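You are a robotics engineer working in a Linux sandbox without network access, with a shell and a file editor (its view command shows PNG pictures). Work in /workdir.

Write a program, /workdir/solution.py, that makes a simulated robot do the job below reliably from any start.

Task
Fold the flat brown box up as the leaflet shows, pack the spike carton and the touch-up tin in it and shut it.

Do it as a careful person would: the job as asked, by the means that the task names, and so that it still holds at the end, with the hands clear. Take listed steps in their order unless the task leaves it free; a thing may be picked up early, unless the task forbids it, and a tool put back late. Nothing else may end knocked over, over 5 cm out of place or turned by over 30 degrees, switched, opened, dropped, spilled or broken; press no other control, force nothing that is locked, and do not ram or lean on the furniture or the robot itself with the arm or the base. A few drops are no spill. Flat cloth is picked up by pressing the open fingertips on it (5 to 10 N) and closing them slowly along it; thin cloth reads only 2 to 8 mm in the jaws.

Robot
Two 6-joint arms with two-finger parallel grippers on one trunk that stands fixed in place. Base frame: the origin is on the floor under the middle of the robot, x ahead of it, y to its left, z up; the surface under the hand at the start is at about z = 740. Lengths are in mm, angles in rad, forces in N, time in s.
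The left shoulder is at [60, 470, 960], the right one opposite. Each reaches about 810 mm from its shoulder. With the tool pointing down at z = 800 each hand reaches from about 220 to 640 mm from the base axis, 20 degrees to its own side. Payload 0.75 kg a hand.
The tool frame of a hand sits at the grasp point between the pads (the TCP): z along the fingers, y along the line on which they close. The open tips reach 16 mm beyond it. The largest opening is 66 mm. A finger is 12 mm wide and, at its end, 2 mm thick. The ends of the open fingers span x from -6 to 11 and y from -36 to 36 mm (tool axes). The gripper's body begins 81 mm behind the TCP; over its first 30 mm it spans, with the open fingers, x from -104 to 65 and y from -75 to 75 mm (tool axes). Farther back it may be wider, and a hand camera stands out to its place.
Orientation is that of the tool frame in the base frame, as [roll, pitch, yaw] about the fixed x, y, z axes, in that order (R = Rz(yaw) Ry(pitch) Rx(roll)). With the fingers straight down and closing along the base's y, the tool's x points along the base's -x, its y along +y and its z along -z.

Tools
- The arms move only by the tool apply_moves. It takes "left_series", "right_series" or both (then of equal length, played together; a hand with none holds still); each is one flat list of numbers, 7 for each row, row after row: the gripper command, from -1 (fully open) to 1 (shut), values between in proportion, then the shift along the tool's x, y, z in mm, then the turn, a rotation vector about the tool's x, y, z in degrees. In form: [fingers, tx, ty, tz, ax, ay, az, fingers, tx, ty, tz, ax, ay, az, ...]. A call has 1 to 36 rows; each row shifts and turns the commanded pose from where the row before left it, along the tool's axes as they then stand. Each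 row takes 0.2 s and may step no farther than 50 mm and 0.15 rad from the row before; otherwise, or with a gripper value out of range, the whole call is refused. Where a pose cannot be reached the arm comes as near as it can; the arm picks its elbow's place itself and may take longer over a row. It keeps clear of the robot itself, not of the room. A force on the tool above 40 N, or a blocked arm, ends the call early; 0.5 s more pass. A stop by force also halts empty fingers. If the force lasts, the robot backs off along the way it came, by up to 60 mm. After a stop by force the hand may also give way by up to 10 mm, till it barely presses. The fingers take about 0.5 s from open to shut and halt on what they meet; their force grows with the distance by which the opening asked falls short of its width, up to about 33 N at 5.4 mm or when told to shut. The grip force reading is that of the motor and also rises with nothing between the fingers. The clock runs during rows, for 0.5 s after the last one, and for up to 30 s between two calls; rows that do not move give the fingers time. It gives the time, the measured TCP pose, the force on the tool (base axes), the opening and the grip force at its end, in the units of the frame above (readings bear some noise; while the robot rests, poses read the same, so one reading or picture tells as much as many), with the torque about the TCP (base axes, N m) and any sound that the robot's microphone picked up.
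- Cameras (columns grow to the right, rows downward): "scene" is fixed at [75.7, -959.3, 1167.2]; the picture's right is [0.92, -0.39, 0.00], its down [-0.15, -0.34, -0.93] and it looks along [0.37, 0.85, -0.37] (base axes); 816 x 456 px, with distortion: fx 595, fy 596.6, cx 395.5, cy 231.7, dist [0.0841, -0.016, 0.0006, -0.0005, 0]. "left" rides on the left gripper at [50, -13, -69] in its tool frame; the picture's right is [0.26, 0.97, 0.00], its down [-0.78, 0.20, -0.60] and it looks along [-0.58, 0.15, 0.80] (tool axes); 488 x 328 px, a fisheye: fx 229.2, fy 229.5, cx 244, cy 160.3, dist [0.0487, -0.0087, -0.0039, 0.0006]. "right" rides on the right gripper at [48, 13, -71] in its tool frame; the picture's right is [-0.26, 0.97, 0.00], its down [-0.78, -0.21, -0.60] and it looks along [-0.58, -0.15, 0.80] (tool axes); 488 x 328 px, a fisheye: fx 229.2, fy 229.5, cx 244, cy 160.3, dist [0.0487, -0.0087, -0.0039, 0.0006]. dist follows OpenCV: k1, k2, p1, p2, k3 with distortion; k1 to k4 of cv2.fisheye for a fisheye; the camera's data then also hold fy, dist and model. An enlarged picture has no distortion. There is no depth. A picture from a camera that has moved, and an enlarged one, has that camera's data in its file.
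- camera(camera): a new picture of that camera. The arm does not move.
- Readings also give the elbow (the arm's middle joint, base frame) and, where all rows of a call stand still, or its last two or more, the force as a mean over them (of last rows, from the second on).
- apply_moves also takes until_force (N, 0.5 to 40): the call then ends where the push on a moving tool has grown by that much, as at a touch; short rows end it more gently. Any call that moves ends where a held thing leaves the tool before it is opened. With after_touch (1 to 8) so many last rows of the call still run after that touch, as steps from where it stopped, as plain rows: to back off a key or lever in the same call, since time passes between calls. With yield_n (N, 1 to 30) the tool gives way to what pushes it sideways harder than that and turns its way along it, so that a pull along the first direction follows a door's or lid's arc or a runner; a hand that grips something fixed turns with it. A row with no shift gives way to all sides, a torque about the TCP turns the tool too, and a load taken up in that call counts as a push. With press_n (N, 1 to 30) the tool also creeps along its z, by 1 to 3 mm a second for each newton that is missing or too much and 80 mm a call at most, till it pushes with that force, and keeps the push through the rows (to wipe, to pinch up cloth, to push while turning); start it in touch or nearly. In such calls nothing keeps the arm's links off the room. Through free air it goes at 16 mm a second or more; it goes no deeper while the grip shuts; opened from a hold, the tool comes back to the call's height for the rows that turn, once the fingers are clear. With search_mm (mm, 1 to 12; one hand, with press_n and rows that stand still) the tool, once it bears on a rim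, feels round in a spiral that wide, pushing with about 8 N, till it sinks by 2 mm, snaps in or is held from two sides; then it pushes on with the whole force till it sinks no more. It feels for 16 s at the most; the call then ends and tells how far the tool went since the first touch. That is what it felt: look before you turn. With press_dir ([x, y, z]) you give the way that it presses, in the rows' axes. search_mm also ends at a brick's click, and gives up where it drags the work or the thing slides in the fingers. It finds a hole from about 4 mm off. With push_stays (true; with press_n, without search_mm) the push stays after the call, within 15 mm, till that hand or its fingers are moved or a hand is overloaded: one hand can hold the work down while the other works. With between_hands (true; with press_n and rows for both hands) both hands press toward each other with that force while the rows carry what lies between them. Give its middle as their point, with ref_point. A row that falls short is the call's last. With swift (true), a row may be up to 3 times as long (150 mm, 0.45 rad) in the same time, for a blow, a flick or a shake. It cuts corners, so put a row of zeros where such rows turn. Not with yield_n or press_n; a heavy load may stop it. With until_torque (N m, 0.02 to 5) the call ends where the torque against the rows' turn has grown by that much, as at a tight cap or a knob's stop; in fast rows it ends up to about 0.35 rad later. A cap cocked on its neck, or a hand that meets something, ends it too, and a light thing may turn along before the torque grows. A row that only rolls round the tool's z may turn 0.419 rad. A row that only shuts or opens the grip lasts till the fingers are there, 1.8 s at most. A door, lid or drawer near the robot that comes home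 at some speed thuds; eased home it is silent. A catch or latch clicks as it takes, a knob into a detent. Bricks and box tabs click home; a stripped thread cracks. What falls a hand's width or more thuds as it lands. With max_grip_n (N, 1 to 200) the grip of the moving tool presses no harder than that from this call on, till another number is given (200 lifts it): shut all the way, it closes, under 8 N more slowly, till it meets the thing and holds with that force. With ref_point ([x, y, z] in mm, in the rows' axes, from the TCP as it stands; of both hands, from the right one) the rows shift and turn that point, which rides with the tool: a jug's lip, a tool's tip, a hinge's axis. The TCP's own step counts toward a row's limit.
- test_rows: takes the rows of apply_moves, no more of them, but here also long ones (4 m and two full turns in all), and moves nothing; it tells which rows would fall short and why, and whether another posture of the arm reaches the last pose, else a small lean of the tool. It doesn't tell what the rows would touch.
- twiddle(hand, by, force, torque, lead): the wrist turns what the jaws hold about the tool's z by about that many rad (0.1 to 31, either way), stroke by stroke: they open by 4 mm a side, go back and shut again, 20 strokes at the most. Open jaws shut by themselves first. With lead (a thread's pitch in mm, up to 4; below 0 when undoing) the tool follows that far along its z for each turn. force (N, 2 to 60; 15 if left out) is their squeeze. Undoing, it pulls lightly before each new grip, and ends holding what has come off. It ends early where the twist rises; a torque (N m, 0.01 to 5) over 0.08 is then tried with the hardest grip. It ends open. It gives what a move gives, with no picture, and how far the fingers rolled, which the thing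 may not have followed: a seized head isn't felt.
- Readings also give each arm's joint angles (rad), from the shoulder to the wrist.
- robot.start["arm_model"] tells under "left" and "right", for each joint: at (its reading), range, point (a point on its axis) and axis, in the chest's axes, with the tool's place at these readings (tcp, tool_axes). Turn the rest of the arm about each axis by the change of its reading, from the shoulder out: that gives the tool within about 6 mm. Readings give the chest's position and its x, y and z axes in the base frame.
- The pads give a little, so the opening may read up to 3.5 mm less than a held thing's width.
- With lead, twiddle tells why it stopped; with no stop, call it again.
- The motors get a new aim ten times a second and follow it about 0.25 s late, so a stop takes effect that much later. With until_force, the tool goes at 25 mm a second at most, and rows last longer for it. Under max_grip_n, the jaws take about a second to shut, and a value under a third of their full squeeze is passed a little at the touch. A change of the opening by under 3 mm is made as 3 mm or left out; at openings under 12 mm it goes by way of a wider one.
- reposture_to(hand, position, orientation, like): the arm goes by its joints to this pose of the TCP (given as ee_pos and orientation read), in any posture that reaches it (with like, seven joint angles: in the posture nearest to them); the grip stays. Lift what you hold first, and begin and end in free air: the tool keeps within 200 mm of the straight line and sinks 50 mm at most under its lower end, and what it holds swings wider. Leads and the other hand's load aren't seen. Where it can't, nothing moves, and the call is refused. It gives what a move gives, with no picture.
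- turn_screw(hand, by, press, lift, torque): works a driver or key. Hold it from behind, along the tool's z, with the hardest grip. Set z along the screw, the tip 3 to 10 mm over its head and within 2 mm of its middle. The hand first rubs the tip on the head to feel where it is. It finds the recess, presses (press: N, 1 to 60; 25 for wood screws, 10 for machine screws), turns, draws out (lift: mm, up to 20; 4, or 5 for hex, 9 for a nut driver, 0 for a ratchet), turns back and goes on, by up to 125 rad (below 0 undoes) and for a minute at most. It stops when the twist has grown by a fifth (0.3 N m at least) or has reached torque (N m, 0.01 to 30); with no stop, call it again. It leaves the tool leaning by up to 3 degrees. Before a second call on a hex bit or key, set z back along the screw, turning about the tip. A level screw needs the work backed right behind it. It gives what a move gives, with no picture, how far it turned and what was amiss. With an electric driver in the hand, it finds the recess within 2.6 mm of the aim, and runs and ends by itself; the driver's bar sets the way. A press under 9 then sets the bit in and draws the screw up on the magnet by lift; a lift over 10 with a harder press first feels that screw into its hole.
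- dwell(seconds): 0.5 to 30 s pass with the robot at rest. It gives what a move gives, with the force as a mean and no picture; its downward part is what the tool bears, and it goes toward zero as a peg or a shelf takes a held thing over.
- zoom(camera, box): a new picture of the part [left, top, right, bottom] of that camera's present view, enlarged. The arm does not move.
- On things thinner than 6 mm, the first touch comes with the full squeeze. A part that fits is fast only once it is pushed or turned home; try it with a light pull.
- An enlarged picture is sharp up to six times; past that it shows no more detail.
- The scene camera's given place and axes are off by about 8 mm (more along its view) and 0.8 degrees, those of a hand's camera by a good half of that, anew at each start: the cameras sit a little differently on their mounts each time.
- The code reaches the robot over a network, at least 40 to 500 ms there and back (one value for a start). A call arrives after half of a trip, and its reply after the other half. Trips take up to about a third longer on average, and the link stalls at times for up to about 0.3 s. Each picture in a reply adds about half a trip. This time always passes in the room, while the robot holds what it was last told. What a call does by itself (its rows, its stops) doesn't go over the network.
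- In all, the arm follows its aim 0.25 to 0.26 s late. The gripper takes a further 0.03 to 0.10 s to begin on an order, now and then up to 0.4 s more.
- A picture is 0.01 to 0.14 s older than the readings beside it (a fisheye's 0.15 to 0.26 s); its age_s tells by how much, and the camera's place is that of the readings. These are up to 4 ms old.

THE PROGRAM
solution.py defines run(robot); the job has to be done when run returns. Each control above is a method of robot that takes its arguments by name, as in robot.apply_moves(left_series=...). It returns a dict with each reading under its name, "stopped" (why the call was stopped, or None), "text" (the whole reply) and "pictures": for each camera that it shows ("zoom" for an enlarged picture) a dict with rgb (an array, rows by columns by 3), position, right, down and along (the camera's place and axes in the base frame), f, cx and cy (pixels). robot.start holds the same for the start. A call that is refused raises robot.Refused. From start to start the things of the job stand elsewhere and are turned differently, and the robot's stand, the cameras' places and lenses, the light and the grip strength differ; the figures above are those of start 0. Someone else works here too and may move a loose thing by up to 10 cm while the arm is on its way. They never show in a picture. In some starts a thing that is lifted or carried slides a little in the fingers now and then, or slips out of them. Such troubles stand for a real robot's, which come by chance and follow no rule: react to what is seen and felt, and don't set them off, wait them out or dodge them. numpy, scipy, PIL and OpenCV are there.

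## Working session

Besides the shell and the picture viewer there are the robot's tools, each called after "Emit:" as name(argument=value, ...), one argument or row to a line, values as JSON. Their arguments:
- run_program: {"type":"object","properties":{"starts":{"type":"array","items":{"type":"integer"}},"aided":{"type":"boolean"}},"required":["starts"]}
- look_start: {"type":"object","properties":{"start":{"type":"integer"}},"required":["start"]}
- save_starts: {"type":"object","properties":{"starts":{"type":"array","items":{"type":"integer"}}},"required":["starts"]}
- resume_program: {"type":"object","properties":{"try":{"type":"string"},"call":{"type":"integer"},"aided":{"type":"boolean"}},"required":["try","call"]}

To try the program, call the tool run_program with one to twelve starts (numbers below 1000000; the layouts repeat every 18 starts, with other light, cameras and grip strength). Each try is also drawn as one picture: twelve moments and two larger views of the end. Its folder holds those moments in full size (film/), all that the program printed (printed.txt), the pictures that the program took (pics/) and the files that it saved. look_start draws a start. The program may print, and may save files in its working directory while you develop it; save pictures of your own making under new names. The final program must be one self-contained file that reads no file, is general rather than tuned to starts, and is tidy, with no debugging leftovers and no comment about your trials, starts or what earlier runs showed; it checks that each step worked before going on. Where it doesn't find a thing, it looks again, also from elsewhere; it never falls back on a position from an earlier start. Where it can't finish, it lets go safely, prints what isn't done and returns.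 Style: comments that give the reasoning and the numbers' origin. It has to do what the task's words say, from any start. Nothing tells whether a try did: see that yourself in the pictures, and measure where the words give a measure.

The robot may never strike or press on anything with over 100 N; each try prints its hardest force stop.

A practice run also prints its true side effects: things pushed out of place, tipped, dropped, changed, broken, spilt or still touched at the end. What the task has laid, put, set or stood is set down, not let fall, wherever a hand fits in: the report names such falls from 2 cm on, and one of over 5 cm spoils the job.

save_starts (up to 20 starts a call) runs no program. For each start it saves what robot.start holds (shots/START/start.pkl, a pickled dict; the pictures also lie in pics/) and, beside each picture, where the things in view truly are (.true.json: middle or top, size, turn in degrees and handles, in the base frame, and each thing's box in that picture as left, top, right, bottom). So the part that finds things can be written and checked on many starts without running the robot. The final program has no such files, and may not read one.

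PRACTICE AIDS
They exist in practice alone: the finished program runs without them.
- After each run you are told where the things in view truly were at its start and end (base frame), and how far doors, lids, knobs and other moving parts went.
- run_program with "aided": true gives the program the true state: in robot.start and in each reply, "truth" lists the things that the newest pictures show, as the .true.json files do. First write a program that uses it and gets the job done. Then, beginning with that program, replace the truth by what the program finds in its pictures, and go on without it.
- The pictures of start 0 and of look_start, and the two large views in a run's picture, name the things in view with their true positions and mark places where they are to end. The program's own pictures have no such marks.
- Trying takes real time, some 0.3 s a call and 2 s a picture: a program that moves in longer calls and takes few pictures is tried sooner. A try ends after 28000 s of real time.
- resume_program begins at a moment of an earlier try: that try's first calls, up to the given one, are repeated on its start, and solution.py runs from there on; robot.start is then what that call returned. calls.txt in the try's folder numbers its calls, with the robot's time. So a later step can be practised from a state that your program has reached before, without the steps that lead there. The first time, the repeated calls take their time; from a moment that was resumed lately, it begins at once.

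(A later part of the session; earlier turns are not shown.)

```bash
cd /workdir && cat src/a_maths.py src/b_arm.py src/c_motion.py
```

```text
import re
from functools import partial
from itertools import product

import cv2
import numpy as np
from scipy.linalg import block_diag
from scipy.ndimage import binary_fill_holes, distance_transform_edt
from scipy.spatial import KDTree
from scipy.spatial.distance import cdist
from scipy.spatial.transform import Rotation

TABLE = 740.0                   # height of the bench top
UP = np.array([0.0, 0.0, 1.0])
HANDS = ('left', 'right')
OTHER = {'left': 'right', 'right': 'left'}


class Trouble(Exception):
    """A step did not go as planned; the hands back off and the job is looked at anew."""


# ---------------------------------------------------------------- poses (4 x 4, mm and degrees)

def unit(v):
    v = np.asarray(v, float)
    return v / np.linalg.norm(v)


def cs(deg):
    return np.cos(np.radians(deg)), np.sin(np.radians(deg))


def dot(a, b):
    return (a * b).sum(-1)


def cross(a, b):
    return a[..., [1, 2, 0]] * b[..., [2, 0, 1]] - a[..., [2, 0, 1]] * b[..., [1, 2, 0]]


def turned(vector):
    """Rotation matrix of a rotation vector."""
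    return cv2.Rodrigues(np.radians(np.asarray(vector, float)))[0]


def rot(axis, deg):
    return turned(unit(axis) * deg)


def rotvec(R):
    return np.degrees(Rotation.from_matrix(R).as_rotvec())


def pose(R, p):
    T = np.eye(4)
    T[:3, :3], T[:3, 3] = R, p
    return T


def inv(T):
    return pose(T[:3, :3].T, -T[:3, :3].T @ T[:3, 3])


def xf(T, points):
    return np.asarray(points, float) @ T[:3, :3].T + T[:3, 3]


def about(point, R):
    return pose(R, point - R @ point)


def moved(T, shift):
    return pose(T[:3, :3], T[:3, 3] + shift)


def rise(T, height):
    return moved(T, height * UP)


def on_table(x, y, yaw):
    return pose(rot(UP, yaw), [x, y, TABLE])


def place_of(T):
    return np.array([T[0, 3], T[1, 3], np.degrees(np.arctan2(T[1, 0], T[0, 0]))])


def between(A, B, share):
    R = A[:3, :3] @ turned(share * rotvec(A[:3, :3].T @ B[:3, :3]))
    return pose(R, A[:3, 3] + share * (B[:3, 3] - A[:3, 3]))


def apart(A, B, mm, deg):
    """Distance of two poses in steps of at most mm and deg."""
    turn = np.linalg.norm(rotvec(A[:3, :3].T @ B[:3, :3]))
    return max(np.linalg.norm(A[:3, 3] - B[:3, 3]) / mm, turn / deg)


def frame(z, y):
    """Axes with this z, and y as near as can be to the one given."""
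    z = unit(z)
    y = unit(np.asarray(y, float) - z * (z @ y))
    return np.column_stack([cross(y, z), y, z])


def lean(toward, deg):
    """Direction that points down, leaning by deg toward a level direction."""
    c, s = cs(deg)
    return np.r_[s * unit(toward[:2]), -c]


# ---------------------------------------------------------------- one arm's geometry
# Lengths from the arm model: shoulder to elbow, elbow to wrist, wrist to TCP. The joints are taken as
# waist azimuth, upper arm elevation, elbow bend, forearm roll, wrist pitch and wrist roll.

SHOULDER = {'left': np.array([60.0, 470, 960]), 'right': np.array([60.0, -470, 960])}
UPPER, FORE, HAND = 305.9, 300.0, 200.0
TIP = 16.0                      # the fingertips' reach beyond the TCP
OPEN, SHUT = 66.0, 0.0          # openings of the jaws
STIFFNESS = np.array([60.0, 290, 300, 24, 140, 12])         # N m / rad, measured by pressing on the bench
STICTION = np.array([0.15, 0.8, 0.4, 0.2, 0.3, 0.15])       # degrees that each joint stays behind its command


def bearing(azimuth, elevation):
    return np.stack([np.cos(elevation) * np.cos(azimuth), np.cos(elevation) * np.sin(azimuth), np.sin(elevation)], -1)


def wrist_of(hand, T):
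    """From the shoulder to the wrist. Like `joints` and `ease`, it takes one pose or an array of them."""
    return T[..., :3, 3] - HAND * T[..., :3, 2] - SHOULDER[hand]


def joints(hand, T):
    y, z, wrist = T[..., :3, 1], T[..., :3, 2], wrist_of(hand, T)
    d, azimuth = np.sqrt(dot(wrist, wrist)), np.arctan2(wrist[..., 1], wrist[..., 0])
    up = np.arcsin(wrist[..., 2] / d) + np.arccos(np.minimum((d * d + UPPER ** 2 - FORE ** 2) / (2 * d * UPPER), 1))
    bend = np.arccos(np.minimum((d * d - UPPER ** 2 - FORE ** 2) / (2 * UPPER * FORE), 1))
    along, aside = bearing(azimuth, up - bend), bearing(azimuth + np.pi / 2, 0 * d)
    above = cross(along, aside)
    pitch, roll = np.arccos(np.clip(dot(z, along), -1, 1)), np.arctan2(dot(z, aside), -dot(z, above))
    axis = np.cos(roll)[..., None] * aside + np.sin(roll)[..., None] * above
    return np.degrees([azimuth, up, bend, roll, pitch, np.arctan2(dot(cross(axis, y), z), dot(axis, y))])


def tool_at(hand, q):
    azimuth, up, bend, roll, pitch, spin = np.radians(q)
    along, aside = bearing(azimuth, up - bend), bearing(azimuth + np.pi / 2, 0)
    axis = np.cos(roll) * aside + np.sin(roll) * cross(along, aside)
    z = np.cos(pitch) * along + np.sin(pitch) * cross(axis, along)
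    y = np.cos(spin) * axis + np.sin(spin) * cross(z, axis)
    return pose(np.column_stack([cross(y, z), y, z]), SHOULDER[hand] + UPPER * bearing(azimuth, up) + FORE * along + HAND * z)


def bent(hand, T, change):
    """The pose T after this change of the joints."""
    q = joints(hand, T)
    return tool_at(hand, q + change) @ inv(tool_at(hand, q)) @ T


def tip_of(T):
    return T[..., :3, 3] + TIP * T[..., :3, 2]


def yielding(hand, q, force):
    """Degrees by which each joint gives way to a force on the fingertips."""
    here = tip_of(tool_at(hand, q))
    levers = np.array([tip_of(tool_at(hand, q + 0.01 * e)) - here for e in np.eye(6)]) / np.radians(0.01)
    return np.degrees(levers @ force / 1000 / STIFFNESS)


def give(hand, T, force):
    """How far the soft arm gives way to a force on the fingertips."""
    q = joints(hand, T)
    return np.linalg.norm(tip_of(tool_at(hand, q + 0.01 * yielding(hand, q, force))) - tip_of(tool_at(hand, q))) / 0.01


def ease(hand, T):
    """Roughly the mm left to the arm's limits: full stretch, joint stops and the straight wrist."""
    _, up, _, roll, pitch, spin = joints(hand, T)
    d = np.linalg.norm(wrist_of(hand, T), axis=-1)
    return np.min([595 - d, d - 180, 6 * (up - 11), 2 * (pitch - 18), 2 * (120 - pitch),
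                   2 * (110 - abs(roll)), 2 * (165 - abs(spin))], 0)


def tip_pose(p, z, y):
    """The pose with the middle of the fingertips at p."""
    R = frame(z, y)
    return pose(R, np.asarray(p, float) - TIP * R[:, 2])


def finger_pose(p, z, side, flip, opening=OPEN):
    """The pose with the tip of the finger on that side at p; flip says which way round the hand is."""
    T = tip_pose(p, z, flip * np.asarray(side, float))
    return moved(T, -flip * opening / 2 * T[:3, 1] - 2 * T[:3, 0])


# ---------------------------------------------------------------- moving both arms

class Arms:
    """Turns poses into rows. The joints are soft and sticky, so each command leads its aim by what
    the joints will lag and by what they will give under the load that the hand is to push with.

    Poses and forces, in and out, are true ones in `frame`, which is the box's; `offset` holds how far
    each joint truly stands from its reading."""

    def __init__(self, robot):
        self.robot, self.reply, self.heard = robot, robot.start, ''
        self.frame, self.offset = np.eye(4), {h: np.zeros(6) for h in HANDS}
        self.opening = {h: float(robot.start[h + '_gripper_width']) for h in HANDS}
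        self.rest()

    def rest(self):
        """After a stop the robot's commands are where the hands are."""
        self.sent = {h: self.read(h) for h in HANDS}
        self.goal = dict(self.sent)
        self.load = {h: np.zeros(3) for h in HANDS}
        self.drag = {h: np.zeros(6) for h in HANDS}

    def read(self, hand):
        return pose(Rotation.from_euler('xyz', self.reply[hand + '_orientation']).as_matrix(), self.reply[hand + '_ee_pos'])

    def true(self, hand, T):
        return inv(self.frame) @ bent(hand, T, self.offset[hand])

    def as_read(self, hand, T):
        return bent(hand, self.frame @ T, -self.offset[hand])

    def at(self, hand):
        return self.true(hand, self.read(hand))

    def aim(self, hand):
        return self.true(hand, self.goal[hand])

    def tip(self, hand):
        return tip_of(self.at(hand))

    def force(self, hand):
        """The force that the hand is meant to exert."""
        return self.frame[:3, :3].T @ self.load[hand]

    def width(self, hand):
        return self.reply[hand + '_gripper_width']

    def command(self, hand, load):
        q = joints(hand, self.goal[hand])
        return tool_at(hand, q + STICTION * self.drag[hand] + yielding(hand, q, load))

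    def path(self, ways, step, turn, swing):
        """Cuts the ways into rows of (pose, opening); the k-th entries of both hands are reached together."""
        now = {h: (self.goal[h], self.opening[h]) for h in ways}
        rows = []
        for k in range(max(map(len, ways.values()))):
            lines, count = {}, 1
            for h, way in ways.items():
                entry = way[min(k, len(way) - 1)]
                T, opening = entry if isinstance(entry, tuple) else (None, entry) if np.isscalar(entry) else (entry, now[h][1])
                start, end = now[h][0], now[h][0] if T is None else self.as_read(h, T)
                if swing:
                    ends = joints(h, start), joints(h, end)
                    lines[h] = lambda t, h=h, q=ends: tool_at(h, q[0] + t * (q[1] - q[0]))
                else:
                    lines[h] = lambda t, a=start, b=end: between(a, b, t)
                marks = [lines[h](t) for t in np.linspace(0, 1, 11 if swing else 2)]
                longest = max(apart(a, b, step, turn) for a, b in zip(marks, marks[1:]))
                count = max(count, int(np.ceil((len(marks) - 1) * longest - 1e-6)))
                now[h] = end, opening
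            rows += [{h: (lines[h]((i + 1) / count), now[h][1]) for h in ways} for i in range(count)]
        return rows

    def go(self, ways, step=30.0, turn=7.0, hold=0, swing=False, push=None, press=None, along=-UP, free=False, **options):
        """ways: for each hand a list of poses, openings or (pose, opening), or one of these.

        push: the force that a hand is to exert by the end. press: the robot keeps this force `along` a
        direction by itself. free: the move ends in free air, so what is left of the error is made up
        for in the next move. swing: go by the joints instead of in a straight line."""
        rows = self.path({h: w if isinstance(w, list) else [w] for h, w in ways.items()}, step, turn, swing)
        want = {h: self.frame[:3, :3] @ push[h] if h in (push or ()) else self.load[h] for h in ways}
        pressing = {}
        if press:
            # The robot takes one direction in tool axes for both hands, so two hands get their mean.
            way = unit(sum(self.goal[h][:3, :3].T @ self.frame[:3, :3] @ along for h in ways))
            pressing = {h: self.goal[h][:3, :3] @ way for h in ways}
            want = {h: w + (press - w @ pressing[h]) * pressing[h] for h, w in want.items()}
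            options.update(press_n=press, press_dir=way.tolist())
        commands = []
        for k, row in enumerate(rows + rows[-1:] * hold):
            for h, (T, opening) in row.items():
                if not press:
                    self.drag[h] = np.clip(self.drag[h] + (joints(h, T) - joints(h, self.goal[h])) / 0.3, -1, 1)
                self.goal[h], self.opening[h] = T, opening
                self.load[h] = self.load[h] + (want[h] - self.load[h]) / max(len(rows) - k, 1)
            commands.append({h: (self.command(h, self.load[h]), self.opening[h]) for h in row})
        self.send(commands, pressing, options)
        for h in ways:
            off = self.read(h)[:3, 3] - self.goal[h][:3, 3]
            if press:
                self.goal[h] = moved(self.goal[h], (off @ pressing[h]) * pressing[h])
                self.sent[h] = self.command(h, self.load[h])
            elif free:
                self.sent[h] = moved(self.sent[h], off)

    def send(self, commands, pressing, options):
        carrying, slips = options.pop('carrying', False), 0
        while commands:
            series, played = {h + '_series': [] for h in commands[0]}, []
            while commands and len(played) < 36:
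                parts = int(max(apart(self.sent[h], T, 46, 8.2) for h, (T, _) in commands[0].items())) + 1
                for h, (T, opening) in commands[0].items():
                    T, R = between(self.sent[h], T, 1 / parts), self.sent[h][:3, :3]
                    shift, self.sent[h] = T[:3, 3] - self.sent[h][:3, 3], T
                    if pressing:
                        shift -= (shift @ pressing[h]) * pressing[h]
                    grip = float(np.clip(1 - 2 * opening / OPEN, -1, 1))
                    series[h + '_series'] += [grip, *(R.T @ shift).tolist(), *rotvec(R.T @ T[:3, :3]).tolist()]
                played.append(commands.pop(0) if parts == 1 else commands[0])
            self.reply = self.robot.apply_moves(**series, **options)
            self.heard += ' '.join(re.findall(r'heard: (.*)', self.reply['text']))
            why = self.reply['stopped'] or ('out of reach' if 'out of reach' in self.reply['text'] else None)
            if not why:
                continue
            row, slips = re.search(r'row (\d+)', why), slips + 1
            if 'left the tool' not in why or carrying or not row or slips > 5:
                self.rest()
                raise Trouble(why)
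            # Card that slides out from between the fingers counts as a lost load. Nothing is wrong then,
            # but the stop has taken the push off both hands, so that is put back before going on.
            self.sent = {h: self.read(h) for h in HANDS}
            idle = {h: (self.command(h, 0.85 * self.load[h]), self.opening[h]) for h in HANDS if not pressing}
            commands = played[int(row[1]) - 1:] + commands
            commands = [{**idle, **each} for each in commands[:1] + commands]
```

```bash
cd /workdir && cat src/j_worker.py src/l_run.py
```

```text
# ---------------------------------------------------------------- looking and getting about

NO_FORCE = np.zeros(3)


class Worker:
    """What all steps share: the state of the box, looking, moving between places, holding the card down."""

    def __init__(self, robot):
        self.arms = Arms(robot)
        self.sight = Sight(robot, self.arms)
        self.go, self.aim, self.tip = self.arms.go, self.arms.aim, self.arms.tip
        self.angles = dict.fromkeys(PANELS, 0.0)
        self.items, self.fixtures, self.bench = {}, np.zeros((0, 3)), None
        self.tried, self.pressed = 0, False

    @property
    def B(self):
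        return self.arms.frame

    def note(self, *words):
        pass

    def things(self, but=None):
        """Points of all that stands on the bench beside the box."""
        return np.vstack([self.fixtures] + [xf(T, ITEM_POINTS[name]) for name, T in self.items.items() if name != but])

    def obstacles(self, but=None):
        return np.vstack([xf(self.B, card(self.angles)), self.things(but)])

    # ---- looking

    def survey(self, places):
        """Both hands look from high above the bench, and so does the scene camera."""
        views = []
        for tip, toward, tilt, closing in places:
            flips = {h: np.array([1, 1 if h == 'left' else -1, 1]) for h in HANDS}
            self.go({h: (inv(self.B) @ tip_pose(tip * f + TABLE * UP, lean(toward * f[:2], tilt), closing * f[[1, 0, 2]]), OPEN)
                     for h, f in flips.items()}, swing=True, step=40, hold=1)
            views += [self.sight.view(h) for h in HANDS]
        return views + [self.sight.view('scene')]

    def find(self, views):
        """Searches the whole bench for the box. End for end it looks much alike, so both ways are fitted."""
        coarse = search_box(views[:4] + views[-1:], self.angles, np.arange(260, 620, 25), np.arange(-350, 251, 25), np.arange(0, 360, 12))
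        best = 0.0, None
        for guess in coarse, place_of(on_table(*coarse) @ MIDDLE @ on_table(0, 0, 180) @ inv(MIDDLE)):
            near = [value + np.arange(-3, 4) * step for value, step in zip(guess, (10, 10, 3))]
            self.sight.expect(search_box(views, self.angles, *near), 20, 5)
            x, P, _, quality = self.sight.fit(views, self.angles, {}, (34, 24, 16, 10, 6, 4))
            best = max(best, (agreement(quality), (x, P)), key=lambda entry: entry[0])
        if best[0] < 0.6:
            raise Trouble('the box is not to be seen')
        self.sight.accept(*best[1], views)

    def read_angles(self, views, names):
        pass

    def look(self, cameras, changed=(), mm=1.0, deg=0.3):
        """Takes new pictures and brings the box's place and its angles up to date."""
        views = [self.sight.view(name) for name in cameras]
        self.sight.loosen(mm, deg)
        self.read_angles(views, changed)
        doubts = {name: 3.0 for name, angle in self.angles.items() if abs(angle) > 2}
        x, P, angles, quality = self.sight.fit(views, self.angles, doubts, (30, 20, 12, 8, 5, 4) if mm > 8 else (16, 10, 6, 4))
        self.note('look', cameras, quality, x, angles)
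        if agreement(quality) < 0.5 and sum(count for _, count in quality) > 25:
            raise Trouble('the box is not where it was')
        self.sight.accept(x, P, views)
        return views

    # ---- moving

    def aside(self, hand):
        """A place out of the other hand's way."""
        side = 1 if hand == 'left' else -1
        return inv(self.B) @ tip_pose([370, 330 * side, TABLE + 190], lean([1, 0], 5), [140 * side, 310, 0])

    def over(self, hand, T, points, within):
        """The pose T, lifted clear of what stands within that distance, and drawn in if that is out of reach."""
        tip = tip_of(self.B @ T)
        top = points[np.linalg.norm(points[:, :2] - tip[:2], axis=1) < within, 2].max(initial=TABLE + 25)
        inward = self.B[:3, :3].T @ unit((SHOULDER[hand] - tip) * [1, 1, 0])
        tries = [moved(rise(T, max(0, top + 40 - tip[2])), k * inward) for k in range(0, 61, 10)]
        return max(tries, key=lambda P: min(ease(hand, self.B @ P), 4))

    def clearance(self, way, openings, points):
        """The least margin along a list of poses for both hands, which are passed by the joints."""
        worst = 99.0
        for a, b in zip(way, way[1:]):
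            balls = {}
            for h in HANDS:
                ends = joints(h, self.B @ a[h]), joints(h, self.B @ b[h])
                balls[h] = body(h, np.array([tool_at(h, q) for q in np.linspace(*ends, 9)[1:]]), openings[h])
                if a[h] is not b[h]:
                    worst = min(worst, room(balls[h]).min(), gap(balls[h], points).min(), balls[h][:, 0, 2].min() - TABLE - 30)
            worst = min(worst, *(gap(left, right) - 5 for left, right in zip(*balls.values())))
        return worst

    def travel(self, goals, higher=0):
        """Lifts the hands and swings them over their goals, which are (pose, opening)."""
        points, here = self.obstacles() + higher * UP, {h: self.aim(h) for h in HANDS}
        openings = {h: goals[h][1] if h in goals else self.arms.opening[h] for h in HANDS}
        mix = lambda left, right: {'left': left['left'], 'right': right['right']}
        best = -999.0, None
        for within in 90, 250:
            a, b, c = ({h: self.over(h, where(h), points, within) if h in goals else here[h] for h in HANDS}
                       for where in (here.get, lambda h: goals[h][0], self.aside))
            for way in [a, b], [a, mix(b, a), b], [a, mix(a, b), b], [a, mix(c, a), mix(c, b), b], [a, mix(a, c), mix(b, c), b], [a, c, b]:
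                if best[0] < 8:
                    best = max(best, (self.clearance(way, openings, points), way), key=lambda entry: entry[0])
        self.note('travel', best[0])
        first, *rest = best[1]
        if any(apart(first[h], here[h], 1, 1) > 1 for h in goals):
            self.go({h: first[h] for h in goals}, push=dict.fromkeys(goals, NO_FORCE), step=20)
        self.go({h: [(poses[h], openings[h]) for poses in rest] for h in goals}, swing=True, step=40, hold=1)

    def reach(self, goals, eye):
        """Travels, looks with that hand's camera to aim anew, and lowers the hands onto their goals."""
        self.travel({h: (T, OPEN if h == eye else opening) for h, (T, opening) in goals.items()})
        before = self.B
        self.look([eye])
        if apart(before, self.B, 14, 4) > 1:
            raise Trouble('the box has moved')
        self.go({h: [opening] * 2 * (opening != self.arms.opening[h]) + [T] for h, (T, opening) in goals.items()}, step=20, free=True)

    def hold(self, hand, force):
        """Comes down gently, then presses the card onto the bench."""
        self.go({hand: self.aim(hand)}, press=3, hold=6)
        self.go({hand: [self.aim(hand)] * 6}, press=force, hold=6)
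        self.note('hold', hand)

    def release(self, hand):
        """Takes off the sideways push first and the weight slowly, or the fingertip would drag the card."""
        self.go({hand: [self.aim(hand)] * 2}, push={hand: self.arms.force(hand) * UP})
        self.go({hand: [rise(self.aim(hand), z) for z in (1, 2, 3, 4, 6, 8)]}, push={hand: NO_FORCE})
        self.go({hand: rise(self.aim(hand), 30)}, step=10, free=True)

    def trace(self, hand, keys, **options):
        """One call for each key pose, so that the card has time to give."""
        for key in keys:
            self.go({hand: key}, **options)
            self.note('.', hand)

    def inspect(self, expected=(), about_y=0.0, mm=4.0, deg=1.5):
        """Looks at what came of a step, from both ends of the box, which shows between the open fingers.

        expected: the angles that the step should have left; they are measured. about_y: where on the box."""
        self.angles.update(expected)
        x, y = np.clip(xf(self.B, [0, about_y, 0])[:2], (350, -110), (420, 110))
        points, goals = self.obstacles(), {}
        for hand, side in zip(HANDS, (1, -1)):
            T = inv(self.B) @ tip_pose([x, y + 165 * side, TABLE + 160], -UP, [side, 0, 0])
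            goals[hand] = self.over(hand, T, points, 130), OPEN
        self.travel(goals, 25)
        return self.look([*HANDS, 'scene'], list(expected), mm, deg)

    # ---- moving the box and the items

    def slide(self, to):
        """Presses on the flat card with 8 N a hand, at which the fingertips just hold, and takes it along."""
        m, plan = plan_slide(self.B, self.angles, self.things(), to, self.bench)
        if not plan:
            raise Trouble('the box is out of reach')
        (spots, to), B = plan, self.B
        self.note('slide', m, place_of(to), *[spot[:2] for spot, _ in spots.values()])
        at = lambda h, P: inv(B) @ pose(spots[h][1], xf(P, spots[h][0]) - TIP * spots[h][1][:, 2])
        self.reach({h: (rise(at(h, B), 12), SHUT) if h in spots else (self.aside(h), OPEN) for h in HANDS}, next(iter(spots)))
        self.go({h: self.aim(h) for h in spots}, press=3, hold=5)
        self.go({h: [self.aim(h)] * 3 for h in spots}, press=8, hold=4)
        off = {h: np.r_[(self.tip(h) - tip_of(at(h, B)))[:2], (self.aim(h) - at(h, B))[2, 3]] for h in spots}
        for shares in (0.17, 0.33), (0.5, 0.67), (0.83, 1):
            self.go({h: [moved(at(h, gliding(B, to, share)), off[h]) for share in shares] for h in spots},
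                    push={h: 3 * unit(tip_of(at(h, to)) - tip_of(at(h, B)) + 1e-6) for h in spots}, step=8, press=8)
            self.note('slid', *spots)
        lag = {h: (tip_of(self.aim(h)) - self.tip(h)) * [1, 1, 0] for h in spots}
        if max(map(np.linalg.norm, lag.values())) > 4:
            self.go({h: moved(self.aim(h), lag[h]) for h in spots}, step=4, hold=2, press=8)
        here = {h: moved(self.aim(h), self.tip(h) - tip_of(self.aim(h))) for h in spots}
        self.go({h: [rise(here[h], z) for z in (2, 4, 8)] for h in spots}, push=dict.fromkeys(spots, NO_FORCE), step=14)
        self.go({h: rise(here[h], 40) for h in spots}, step=14, free=True)
        self.sight.suppose(self.B @ inv(B) @ to)
        self.inspect(mm=15, deg=5)

    def see_item(self, name, hand, within):
        """Looks for an item near its last place with a hand's camera."""
        found = locate_item([self.sight.view(hand)], name, self.items[name][:3, 3], within)
        self.note('item', name, found)
        if found is None:
            raise Trouble(f'the {name} is not where it was')
        moved_by, self.items[name] = np.linalg.norm((found - self.items[name])[:2, 3]), found
        return moved_by

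    def carry(self, name, targets):
        """Takes an item to one of the targets (base frame) and sets it down."""
        width = ITEM_WIDTH[name]
        for _ in range(3):
            m, plan = plan_carry(name, self.items[name], targets, self.obstacles(name))
            if not plan:
                raise Trouble(f'the {name} is out of reach')
            hand, grip, way = plan
            self.note('carry', name, m, hand, place_of(way[-1]))
            self.travel({hand: (inv(self.B) @ rise(way[0] @ grip, 75), OPEN), OTHER[hand]: (self.aside(OTHER[hand]), OPEN)})
            before = self.items[name]
            if self.see_item(name, hand, 120) < 15 and (name == TIN or apart(before, self.items[name], 99, 8) < 1):
                break
        change = self.items[name] @ inv(before) if name == CARTON else pose(np.eye(3), (self.items[name] - before)[:3, 3])
        tools = [inv(self.B) @ T @ grip for T in [change @ way[0], change @ way[1], *way[2:]]]
        self.go({hand: rise(tools[0], 40)}, step=15, free=True)
        self.go({hand: rise(tools[0], 22)}, step=8, free=True)
        # The fingertips feel for what the item lies on; they close 7 mm above that.
        self.go({hand: self.aim(hand)}, press=2, hold=12)
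        self.note('felt', hand)
        if self.tip(hand)[2] > tip_of(tools[0])[2] + 9:
            raise Trouble(f'a finger has landed on the {name}')
        self.go({hand: rise(self.aim(hand), 7)}, push={hand: NO_FORCE}, step=4, free=True)
        self.go({hand: SHUT}, hold=2, max_grip_n=20)
        self.note('grip', hand)
        if abs(self.arms.width(hand) - width + 1) > 4:
            raise Trouble(f'the {name} is not in the jaws')
        self.go({hand: tools[1:-1]}, step=20, carrying=True, free=True)
        self.items[name] = way[-1]
        self.go({hand: rise(tools[-1], 6)}, step=8, carrying=True, free=True)
        self.go({hand: self.aim(hand)}, press=2, hold=5, carrying=True)
        self.note('down', hand)
        self.go({hand: [min(width + 10, OPEN)] * 2}, push={hand: NO_FORCE}, max_grip_n=200)
        self.go({hand: rise(self.aim(hand), 80)}, step=12, hold=1)
        self.see_item(name, hand, 60)

    def make_room(self, first):
        """Parks the items where they are out of the way of the box at this station and at all later ones."""
        slack = slack_chart(taken_up(self.B, first))
        for name, other in (CARTON, TIN), (TIN, CARTON):
            now = on_bench(slack, xf(self.items[name], ITEM_POINTS[name])).min()
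            if now > 3 or self.angles['back'] > 10:
                continue
            # The fingers need room beside each item, and the chart is good to about 10 mm.
            space = np.minimum(slack, slack_chart(xf(self.items[other], ITEM_POINTS[other])) - 8)
            space[self.bench < 12] = -999
            best = now - 8, None
            for score, place in parking_places(name, self.items[name], space)[:6]:
                targets = [place, place @ pose(rot(UP, 180), 0)] if name == CARTON else [place]
                if score > best[0] and on_bench(slack, xf(place, ITEM_POINTS[name])).min() > now + 8:
                    m = plan_carry(name, self.items[name], targets, self.obstacles(name))[0]
                    best = max(best, (score + 3 * min(m - 4, 0), targets), key=lambda entry: entry[0])
            if best[1]:
                self.note('park', name, best[0], float(now))
                self.carry(name, best[1])

    # ---- the whole job

    def recover(self):
        """Lets go, lifts the hands and looks at everything anew."""
        for h in HANDS:
            try:
                if self.arms.opening[h] == SHUT and self.arms.width(h) > 1:
                    self.go({h: min(self.arms.width(h) + 24, OPEN)}, hold=2, max_grip_n=200)
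                self.go({h: rise(self.aim(h), 25)}, push={h: NO_FORCE}, step=6)
                self.go({h: self.over(h, self.aim(h), self.obstacles(), 120)}, step=12)
            except Trouble:
                pass
        self.travel({h: (self.aside(h), OPEN) for h in HANDS})
        views = self.survey(SURVEY)
        self.read_angles(views, list(PANELS))
        self.find(views)
        for name in CARTON, TIN:
            found = locate_item(views, name)
            self.note('item', name, found)
            if found is not None:
                self.items[name] = found

    def work(self):
        for what, done, how in self.steps():
            for self.tried in range(len(HOLDS)):
                if done():
                    break
                self.note('step', what)
                try:
                    how()
                except Trouble as trouble:
                    self.note('trouble', trouble)
                    self.recover()
            if not done():
                raise Trouble(f'not done: {what}')
        self.travel({h: (self.aside(h), OPEN) for h in HANDS})
```

```bash
cd /workdir && cat src/k_job.py; cat dev/mk.sh; cat dev/rc.py
```

```text
# ---------------------------------------------------------------- the job, step by step

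# Too little force on the holding finger lets the blank slip; too much, with the joints' friction, passes the
# robot's limit of 40 N. So each new try at a step takes another.
HOLDS = 21, 24, 18, 22


class Job(Worker):
    """A crease keeps about 0.6 of the angle to which it is bent and held for 3 s, so all are bent too far."""

    def begin(self):
        views = self.survey(SURVEY)
        for h in HANDS:
            self.sight.mount([view for view in views if view.name == h])
        self.find(views)
        for name in CARTON, TIN:
            self.items[name] = locate_item(views, name)
        self.bench, self.fixtures = bench_map(views, np.vstack([xf(self.B, card({}, above=-9)), self.things()]))
        self.sight.chart = self.bench

    def ready(self, plan, where, need):
        """The plan for a step; unless it has that margin where the box lies, the box is moved to its station."""
        self.make_room(where)
        for tries in range(4):
            m, how = plan(self.B, self.angles, self.things())
            to = station(where, self.B)
            if m >= need and apart(self.B, to, 200, 20) < 1 or apart(self.B, to, 8, 2.5) < 1 or tries == 3:
                break
            self.slide(to) if self.angles['back'] < 10 else self.lower(to)
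        self.note('plan', m, how)
        if not how:
            raise Trouble('out of reach')
        return how

    def feel_bench(self, hand, at, out, tilt):
        """Sets the outer fingertip on the bench and takes the height from that."""
        self.go({hand: self.aim(hand)}, press=4, hold=12)
        at.level += self.tip(hand)[2] - tip_of(at(out, 0, tilt)[0])[2]
        self.note('level', at.level)

    def fold(self, name, where, force, presses, peak=135):
        """Folds a side, a wing or the flap up.

        No fingertip gets under flat card. Pushed hard at the edge it holds by friction, though, and lifts
        the panel far enough for the crease to keep a bend. Then it goes behind and sweeps the panel over."""
        borne = on_bench(self.bench, xf(self.B, Across(name, 0, 0, 1).behind(-65))) > 5
        hand, at, holder = self.ready(partial(plan_fold, name=name), where, 12 if 'side' in name else 6 if borne else 99)
        other, out, r = OTHER[hand], at.out, at.depth
        self.reach({hand: at(r + 12, 18), other: (rise(holder, 22), SHUT)}, hand)
        self.hold(other, HOLDS[self.tried])
        if self.angles[name] < 10:
            self.feel_bench(hand, at, r, 12)
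            self.go({hand: at(r - 1, 0)}, press=3, push={hand: -0.45 * force * out}, step=1.5, hold=2)
            at.level += self.tip(hand)[2] - tip_of(at(r, 0)[0])[2]
            self.note('edge', hand)
            self.go({hand: at(r - 3, 0), other: self.aim(other)}, step=0.5, hold=1,
                    push={hand: -force * out, other: self.arms.force(other) + 0.5 * force * out})
            self.note('push', hand)
            lift = ((2, 4), (5, 5), (8, 6), (11, 7), (14, 8), (17, 9), (20, 9), (24, 9), (28, 9), (33, 9), (39, 8), (46, 6))
            self.go({hand: [at.arc(angle, r - inward, 2) for angle, inward in lift]}, step=2.6, hold=3,
                    push={hand: -force * (cs(35)[0] * out + cs(35)[1] * UP) + 5 * UP})
            self.note('lifted', hand)
            self.go({hand: at.arc(50, r + 2, 4)}, push={hand: -2 * out}, step=2)
            self.go({hand: at(r + 14, 30)}, push={hand: NO_FORCE}, step=10, free=True)
        self.go({hand: at(r + 10, 5)}, step=10)
        self.note('set', hand)
        r -= 14
        self.go({hand: [at.arc(angle, r) for angle in range(15, 76, 10)]}, push={hand: -4 * out}, step=10)
        # Past the upright the jaws close, so that the inner finger stays off the card.
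        sweep = [at.arc(angle, r, 0, np.interp(angle, [75, 135], [12, 30]), np.interp(angle, [85, 125], [OPEN, 25]))
                 for angle in range(85, peak + 1, 10)]
        self.go({hand: sweep}, push={hand: -5 * unit(UP + out)}, step=10, hold=0 if presses else 18)
        self.note('over', hand)
        for newtons, rows in presses:
            self.go({hand: [self.aim(hand)] * 3}, press=newtons, along=-UP - 0.5 * out, hold=rows)
            self.note('pressed', hand)
        self.go({hand: sweep[:0:-1]}, push={hand: NO_FORCE}, step=5)
        self.go({hand: [at(26, r + 4), at(36, r + 4), at(36, 75)]}, step=10, free=True)
        self.release(other)
        ears = {ear + name[-1]: -41 for ear in ('front ear', 'back ear') if name.startswith('side')}
        self.inspect({name: 0.65 * peak + 6 * bool(presses), **ears}, at.origin[1])

    def ear(self, name):
        """Pushing an ear would bend the side instead, so the jaws take it and turn it about its crease."""
        hand, grip, holder = self.ready(partial(plan_ear, name=name), 'ears', 6)
        other, start = OTHER[hand], float(np.clip(self.angles[name], -27, 90))
        self.reach({hand: (grip(start, 0), OPEN), other: (rise(holder, 22), SHUT)}, hand)
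        self.hold(other, 15)
        start = max(start, -6)
        self.go({hand: [(grip(max(start - 12, self.angles[name]), 0), 30), (grip(start, 0), SHUT)]}, hold=2)
        self.note('grip', hand)
        self.go({hand: [grip(angle, 3 * (angle > 60)) for angle in np.arange(141, start, -7)[::-1]]}, turn=8, hold=22)
        self.note('over', hand)
        self.go({hand: [grip(angle, 6) for angle in range(134, 83, -7)] + [26]}, turn=8, hold=2)
        self.release(other)
        self.inspect({name: 80, 'side' + name[-1]: 90})

    def prise(self):
        """Gives the front wall its first bend.

        With three creases in a row it would buckle under a push that is hard enough to lift it by friction.
        So one hand lifts the tray while the other puts a fingertip under the edge."""
        hand, at, grip = self.ready(plan_prise, 'ears', 6)
        other = OTHER[hand]
        self.reach({hand: at(116, 14, 36), other: (rise(grip, 30), 40)}, hand)
        self.go({other: grip}, step=10, free=True)
        self.go({other: SHUT}, hold=2)
        self.note('grip', other)
        self.go({hand: at(114, 4, 36), other: about(np.array([0, 200.0, 0]), rot([1, 0, 0], -6)) @ grip}, step=5, free=True)
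        self.note('raised', hand, other)
        self.go({hand: at(88, 4, 36)}, step=8)
        self.note('under', hand)
        self.go({other: grip}, step=5)
        self.go({other: [self.aim(other)] * 3}, press=10, hold=4)
        self.note('down', hand, other)
        self.trace(hand, [at(*key, 36) for key in ((82, 16), (74, 32), (63, 47), (50, 60))], push={hand: 2 * (UP - at.out)}, step=4)
        self.go({hand: self.aim(hand)}, hold=10)
        self.note('held', hand, other)
        self.go({hand: [at(*key, 36) for key in ((74, 32), (90, 16), (122, 14))]}, push={hand: NO_FORCE}, step=10)
        self.go({other: [self.aim(other)] * 3 + [40]}, push={other: NO_FORCE}, hold=2)
        self.inspect({'front': 23, 'top': 0, 'inner': 0}, -80)

    def front(self):
        """Raises the front wall and rolls the inner wall over the ears and down.

        Of two creases in a row, the one that breaks first takes all the bend. The wall top's has to be
        that one, or the inner wall comes down short of its slots."""
        hand, at, holder = self.ready(plan_front, 'ears', 6)
        other, out = OTHER[hand], at.out
        keys = lambda *each: [at(*key) for key in each]
        self.reach({hand: at(124, 14, 30), other: (rise(holder, 22), SHUT)}, hand)
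        self.hold(other, 20)
        if self.angles['top'] < 35:
            self.go({hand: at(122, 6, 30)}, free=True)
            self.trace(hand, keys((84, 7, 30), (68, 17, 30), (50, 30, 28), (33, 50, 24, 60), (20, 72, 22, 50), (4, 80, 20, 45)),
                       push={hand: -3 * out}, step=6)
            self.trace(hand, keys((-6, 80, 20, 45), (-14, 77, 20, 45), (-22, 72, 20, 45)), push={hand: -7 * out - 3 * UP}, step=4)
            self.trace(hand, keys((-28, 64, 20, 45), (-30, 57, 20, 45)), push={hand: -2 * out - 8 * UP}, step=4, hold=4)
            self.trace(hand, keys((-20, 56, 20, 45), (-10, 56, 20, 45)), push={hand: 2 * out - 8 * UP}, step=4, hold=6)
            self.go({hand: keys((0, 75, 20, 45), (25, 95, 20, 45), (25, 115, 20, 45), (85, 105, 40, 50))}, push={hand: NO_FORCE}, step=14)
        self.go({hand: keys((95, 60, 40, 50), (90, 37, 40, 50))}, step=14)
        self.note('back', hand)
        # One fingertip raises the front wall while the other rolls the inner wall down; then both pinch.
        self.trace(hand, [at(away, 36, 40, 50) for away in (30, 18, 9)], push={hand: -3 * out - UP}, step=6)
        self.trace(hand, keys((7, 34, 30, 50), (6, 31, 20, 50)), push={hand: -2 * out - 4 * UP}, step=4, turn=4)
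        self.trace(hand, keys((4, 26, 12, 42), (3, 18, 5, 36), (3, 10, 0, 32), (3, 9, 0, 25)), push={hand: -out - 4 * UP}, step=3, turn=4)
        self.go({hand: keys((3, 10, 0, 20), (2, 11, 0, 14), (2, 12, 0, SHUT))}, push={hand: NO_FORCE}, hold=5)
        self.note('pinch', hand)
        self.go({hand: SHUT}, hold=2, max_grip_n=14)
        self.note('eased', hand)
        # Sliding down the pinched wall, the inner finger drags the tabs into their slots.
        for newtons, rows in (10, 4), (18, 8):
            self.go({hand: [self.aim(hand)] * 3}, press=newtons, hold=rows)
            self.note('drag', hand)
        self.go({hand: [self.aim(hand)] * 3}, push={hand: NO_FORCE})
        self.go({hand: 40}, hold=3, max_grip_n=200)
        self.note('open', hand)
        self.release(other)
        self.inspect({'front': 90, 'top': 80, 'inner': 100}, -40)

    def lock(self):
        """Presses the wall top level with the flank of the shut fingers, so that the tabs click home."""
        hand, at = self.ready(plan_lock, 'ears' if self.angles['back'] < 10 else 'shut', 6)
        self.reach({hand: (at(-60, 72), SHUT), OTHER[hand]: (self.aside(OTHER[hand]), OPEN)}, hand)
        for newtons, rows in (3, 14), (8, 6), (14, 6), (19, 10):
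            self.go({hand: [self.aim(hand)] * 3}, press=newtons, hold=rows)
            self.note('press', hand)
        self.release(hand)
        self.pressed = True
        self.inspect({'top': 90, 'inner': 90}, -40)

    def tip_tray(self):
        """Bends the back wall's crease: the wall is held down and the tray is tipped up against it.

        The box then rests on its lid, so that wings and flap can be folded on the bench."""
        hand, R, holder = self.ready(plan_tip, 'lid', 99)
        other, forward = OTHER[hand], np.array([0.0, 1, 0])
        at = lambda tray, out: pose(R, on_front(tray, out) - TIP * R[:, 2])
        self.reach({hand: (at(0, 20), SHUT), other: (rise(holder, 22), SHUT)}, hand)
        self.hold(other, 18)
        self.go({hand: at(0, 3)}, step=5, free=True)
        self.go({hand: [self.aim(hand)] * 3}, press=5, along=forward, hold=4)
        trays = [0, 15, 30, 45, 60, 75, 90, 90, 75, 60, 45]
        for start, end in zip(trays, trays[1:]):
            # The push leads the wall's normal by 12 degrees, which keeps the fingertip from sliding off.
            c, s = cs((start + end) / 2 + 12)
            self.go({hand: moved(self.aim(hand), on_front(end) - on_front(start))}, press=6 if end >= start else 3, step=5,
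                    along=c * forward - s * UP, push={hand: 1.5 * (end > start) * (s * forward + c * UP)}, hold=15 * (start == end))
            self.note('tray', hand)
        self.go({hand: moved(self.aim(hand), 30 * (UP - forward))}, push={hand: NO_FORCE}, step=8)
        self.release(other)
        self.pressed = False
        self.inspect({'floor': 36, 'back': 0}, 60)

    def lower(self, to=None):
        """Takes the tray by a side wall, lays it down, which raises the lid, and moves the box if need be."""
        change = np.eye(4) if to is None else inv(self.B) @ to
        m, plan = plan_lower(self.B, self.angles, self.things(), change)
        if not plan:
            raise Trouble('the tray is out of reach')
        (hand, grip), tray = plan, self.angles['floor']
        at = lambda angle: placed({'floor': angle})['floor'] @ grip
        self.reach({hand: (at(tray) @ pose(np.eye(3), [0, 0, -35]), 50), OTHER[hand]: (self.aside(OTHER[hand]), OPEN)}, hand)
        self.go({hand: at(tray)}, step=10, free=True)
        self.go({hand: SHUT}, hold=3)
        self.note('grip', hand)
        self.trace(hand, [at(share * tray) for share in (0.67, 0.33, 0) if tray > 3], step=8, turn=4, free=True)
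        if to is not None:
            self.go({hand: change @ at(0)}, step=8, turn=3, free=True)
            self.sight.suppose(self.B @ change)
        self.go({hand: 40}, hold=3)
        self.inspect({'floor': 0, 'back': self.angles['back'] + 0.9 * tray}, 60, 10, 4)

    def pack(self, name):
        """The carton goes lengthwise to one side, the tin beside it, both well behind where the flap tucks in."""
        self.ready(partial(plan_pack, name=name, start=self.items[name], carton=self.items[CARTON]), 'shut', 3)
        self.carry(name, berths(self.B, name, self.items[CARTON]))

    def packed(self, name):
        x, y, _ = xf(inv(self.B) @ self.items[name], ITEM_POINTS[name]).T
        return abs(x).max() < 69 and y.min() > -50 and y.max() < 70

    def shut(self):
        """One hand brings the lid over from behind; the other keeps the box from sliding, then tucks the flap in."""
        rear, fork_at, bar = self.ready(plan_shut, 'shut', 8)
        hand = OTHER[rear]
        self.reach({rear: (fork_at(on_lid(self.angles['back'], 0, 135) + [0, 30, -20]), OPEN), hand: (bar(-107, 42, 45), SHUT)}, hand)
        self.go({hand: bar(-87, 42, 45)}, step=5, free=True)
        self.note('ready', hand, rear)
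        closing = (45, 7, 135), (60, 8, 130), (74, 9, 120), (86, 11, 85), (90, 16, 65), (90, 28, 62), (90, 42, 60)
        self.go({rear: [fork_at(on_lid(*key)) for key in closing]}, step=6, hold=3, free=True)
        self.note('close', rear)
        self.go({rear: [fork_at(on_lid(90, lid, 58)) for lid in (52, 63)]}, step=3, hold=6, free=True)
        self.note('close', rear)
        top, forward = self.aim(rear), np.array([0.0, -1, 0])
        tuck = lambda lid, flap: bar(*on_flap(lid, flap)[1:], 45)
        self.go({hand: [bar(-110, 50, 45), bar(-112, 122, 45), tuck(62, self.angles['flap'] - 25)]}, step=10, free=True)
        self.note('up', hand, rear)
        # The fingertip stays on one spot of the flap while the lid comes down; a sliding one would jam it.
        for lid, flap, force in (62, 75, 1), (62, 92, 3), (64, 108, 5), (69, 110, 5), (74, 110, 5), (78, 108, 5):
            lower = rise(top, 51 * (np.tan(np.radians(90 - lid)) - np.tan(np.radians(28))))
            self.go({hand: tuck(lid, flap), rear: lower}, push={hand: -force * forward, rear: force * forward}, step=3, hold=1, free=True)
            self.note('tuck', hand, rear)
        self.go({hand: bar(-86, 66, 45), rear: self.aim(rear)}, push={hand: NO_FORCE, rear: NO_FORCE}, step=4)
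        self.note('let go', hand, rear)
        self.go({hand: [bar(-102, 80, 45), bar(-102, 115, 35), bar(-47, 110, 20)]}, step=12, free=True)
        self.go({hand: bar(-47, 80, 20)}, step=6)
        for newtons in 3, 6:
            self.go({hand: [self.aim(hand)] * 3}, press=newtons, hold=14)
            self.note('press', hand)
        self.go({rear: moved(self.aim(rear), [0, 40, 50])}, push={rear: NO_FORCE}, step=8)
        self.release(hand)
        self.inspect({'back': 88, 'lid': 95, 'flap': 85}, 0, 10, 4)

    def steps(self):
        """(what, whether it is done, how), in the leaflet's order."""
        a = self.angles
        near, far = sides(self.B)
        for tag, where in (near, 'near side'), (far, 'far side'):
            yield where, lambda: a['side' + tag] > 83, partial(self.fold, 'side' + tag, where, 15, ((12, 4), (18, 32)))
        for name in 'back ear' + near, 'back ear' + far, 'front ear' + near, 'front ear' + far:
            yield name, lambda: a[name] > 68, partial(self.ear, name)
        yield 'front bent', lambda: a['front'] > 10, self.prise
        yield 'front wall', lambda: a['front'] > 75 and a['top'] + a['inner'] > 160, self.front
        yield 'tabs', lambda: self.pressed, self.lock
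        yield 'back wall', lambda: a['floor'] + a['back'] > 20, self.tip_tray
        for name in 'wing' + near, 'wing' + far:
            yield name, lambda: a[name] > 86, partial(self.fold, name, 'lid', 14, ((6, 4), (9, 16)))
        yield 'flap', lambda: a['flap'] > 50, partial(self.fold, 'flap', 'flap', 14, (), 105)
        yield 'lid up', lambda: a['floor'] < 8, lambda: self.lower(station('shut', self.B))
        yield 'tabs again', lambda: self.pressed, self.lock
        for name in CARTON, TIN:
            yield name, lambda: self.packed(name), partial(self.pack, name)
        yield 'lid shut', lambda: a['lid'] > 80, self.shut
#!/bin/bash
# mk.sh ["python for CFG.update(...)"] [extra dev file]: src/* plus dev parts -> solution.py
cd /workdir; cat src/[a-z]_*.py dev/z_dev.py dev/x3.py $2 > solution.py; echo "CFG.update($1)" >> solution.py; python3 -m py_compile solution.py
"""rc.py RUN FROM TO: per call: measured tip (base), command - measured, force reading, true box"""
exec(open('/workdir/dev/off2.py').read())
d=(glob.glob(f'/workdir/runs/{sys.argv[1]}') or sorted(glob.glob(f'/workdir/runs/{sys.argv[1]}_*')))[-1]; old={}
for e in pickle.load(open(d+'/rec.pkl','rb')):
    r=e['r']; o='%d '%e['n']; now={'box':I(e['place']), **{k[-3:]:I(np.r_[t.get('centre',t.get('top')),t.get('yaw',0)*(k==CARTON)]) for k,t in e['items'].items() if t}}
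    for h in HANDS:
        T=pose(Rotation.from_euler('xyz',r[h+'_orientation']).as_matrix(),r[h+'_ee_pos']); p=tip_of(T)
        if h+'_series' in e['opts'] or np.linalg.norm(e['load'][h])>0: o+='%s%s%s c%s F%s '%(h[0].upper(),e['opts'].get(h+'_series',''),I(p-TABLE*UP),I(tip_of(e['sent'][h])-p),I(r[h+'_ft_force']))
    o+=' '.join('%s=%s'%(k,v) for k,v in e['opts'].items() if 'series' not in k and 'dir' not in k)+' '+' '.join(k+v for k,v in now.items() if old.get(k)!=v)+(' STOP' if r['stopped'] else ''); old=now
    if int(sys.argv[2])<=e['n']<=int(sys.argv[3]): print(o)
```

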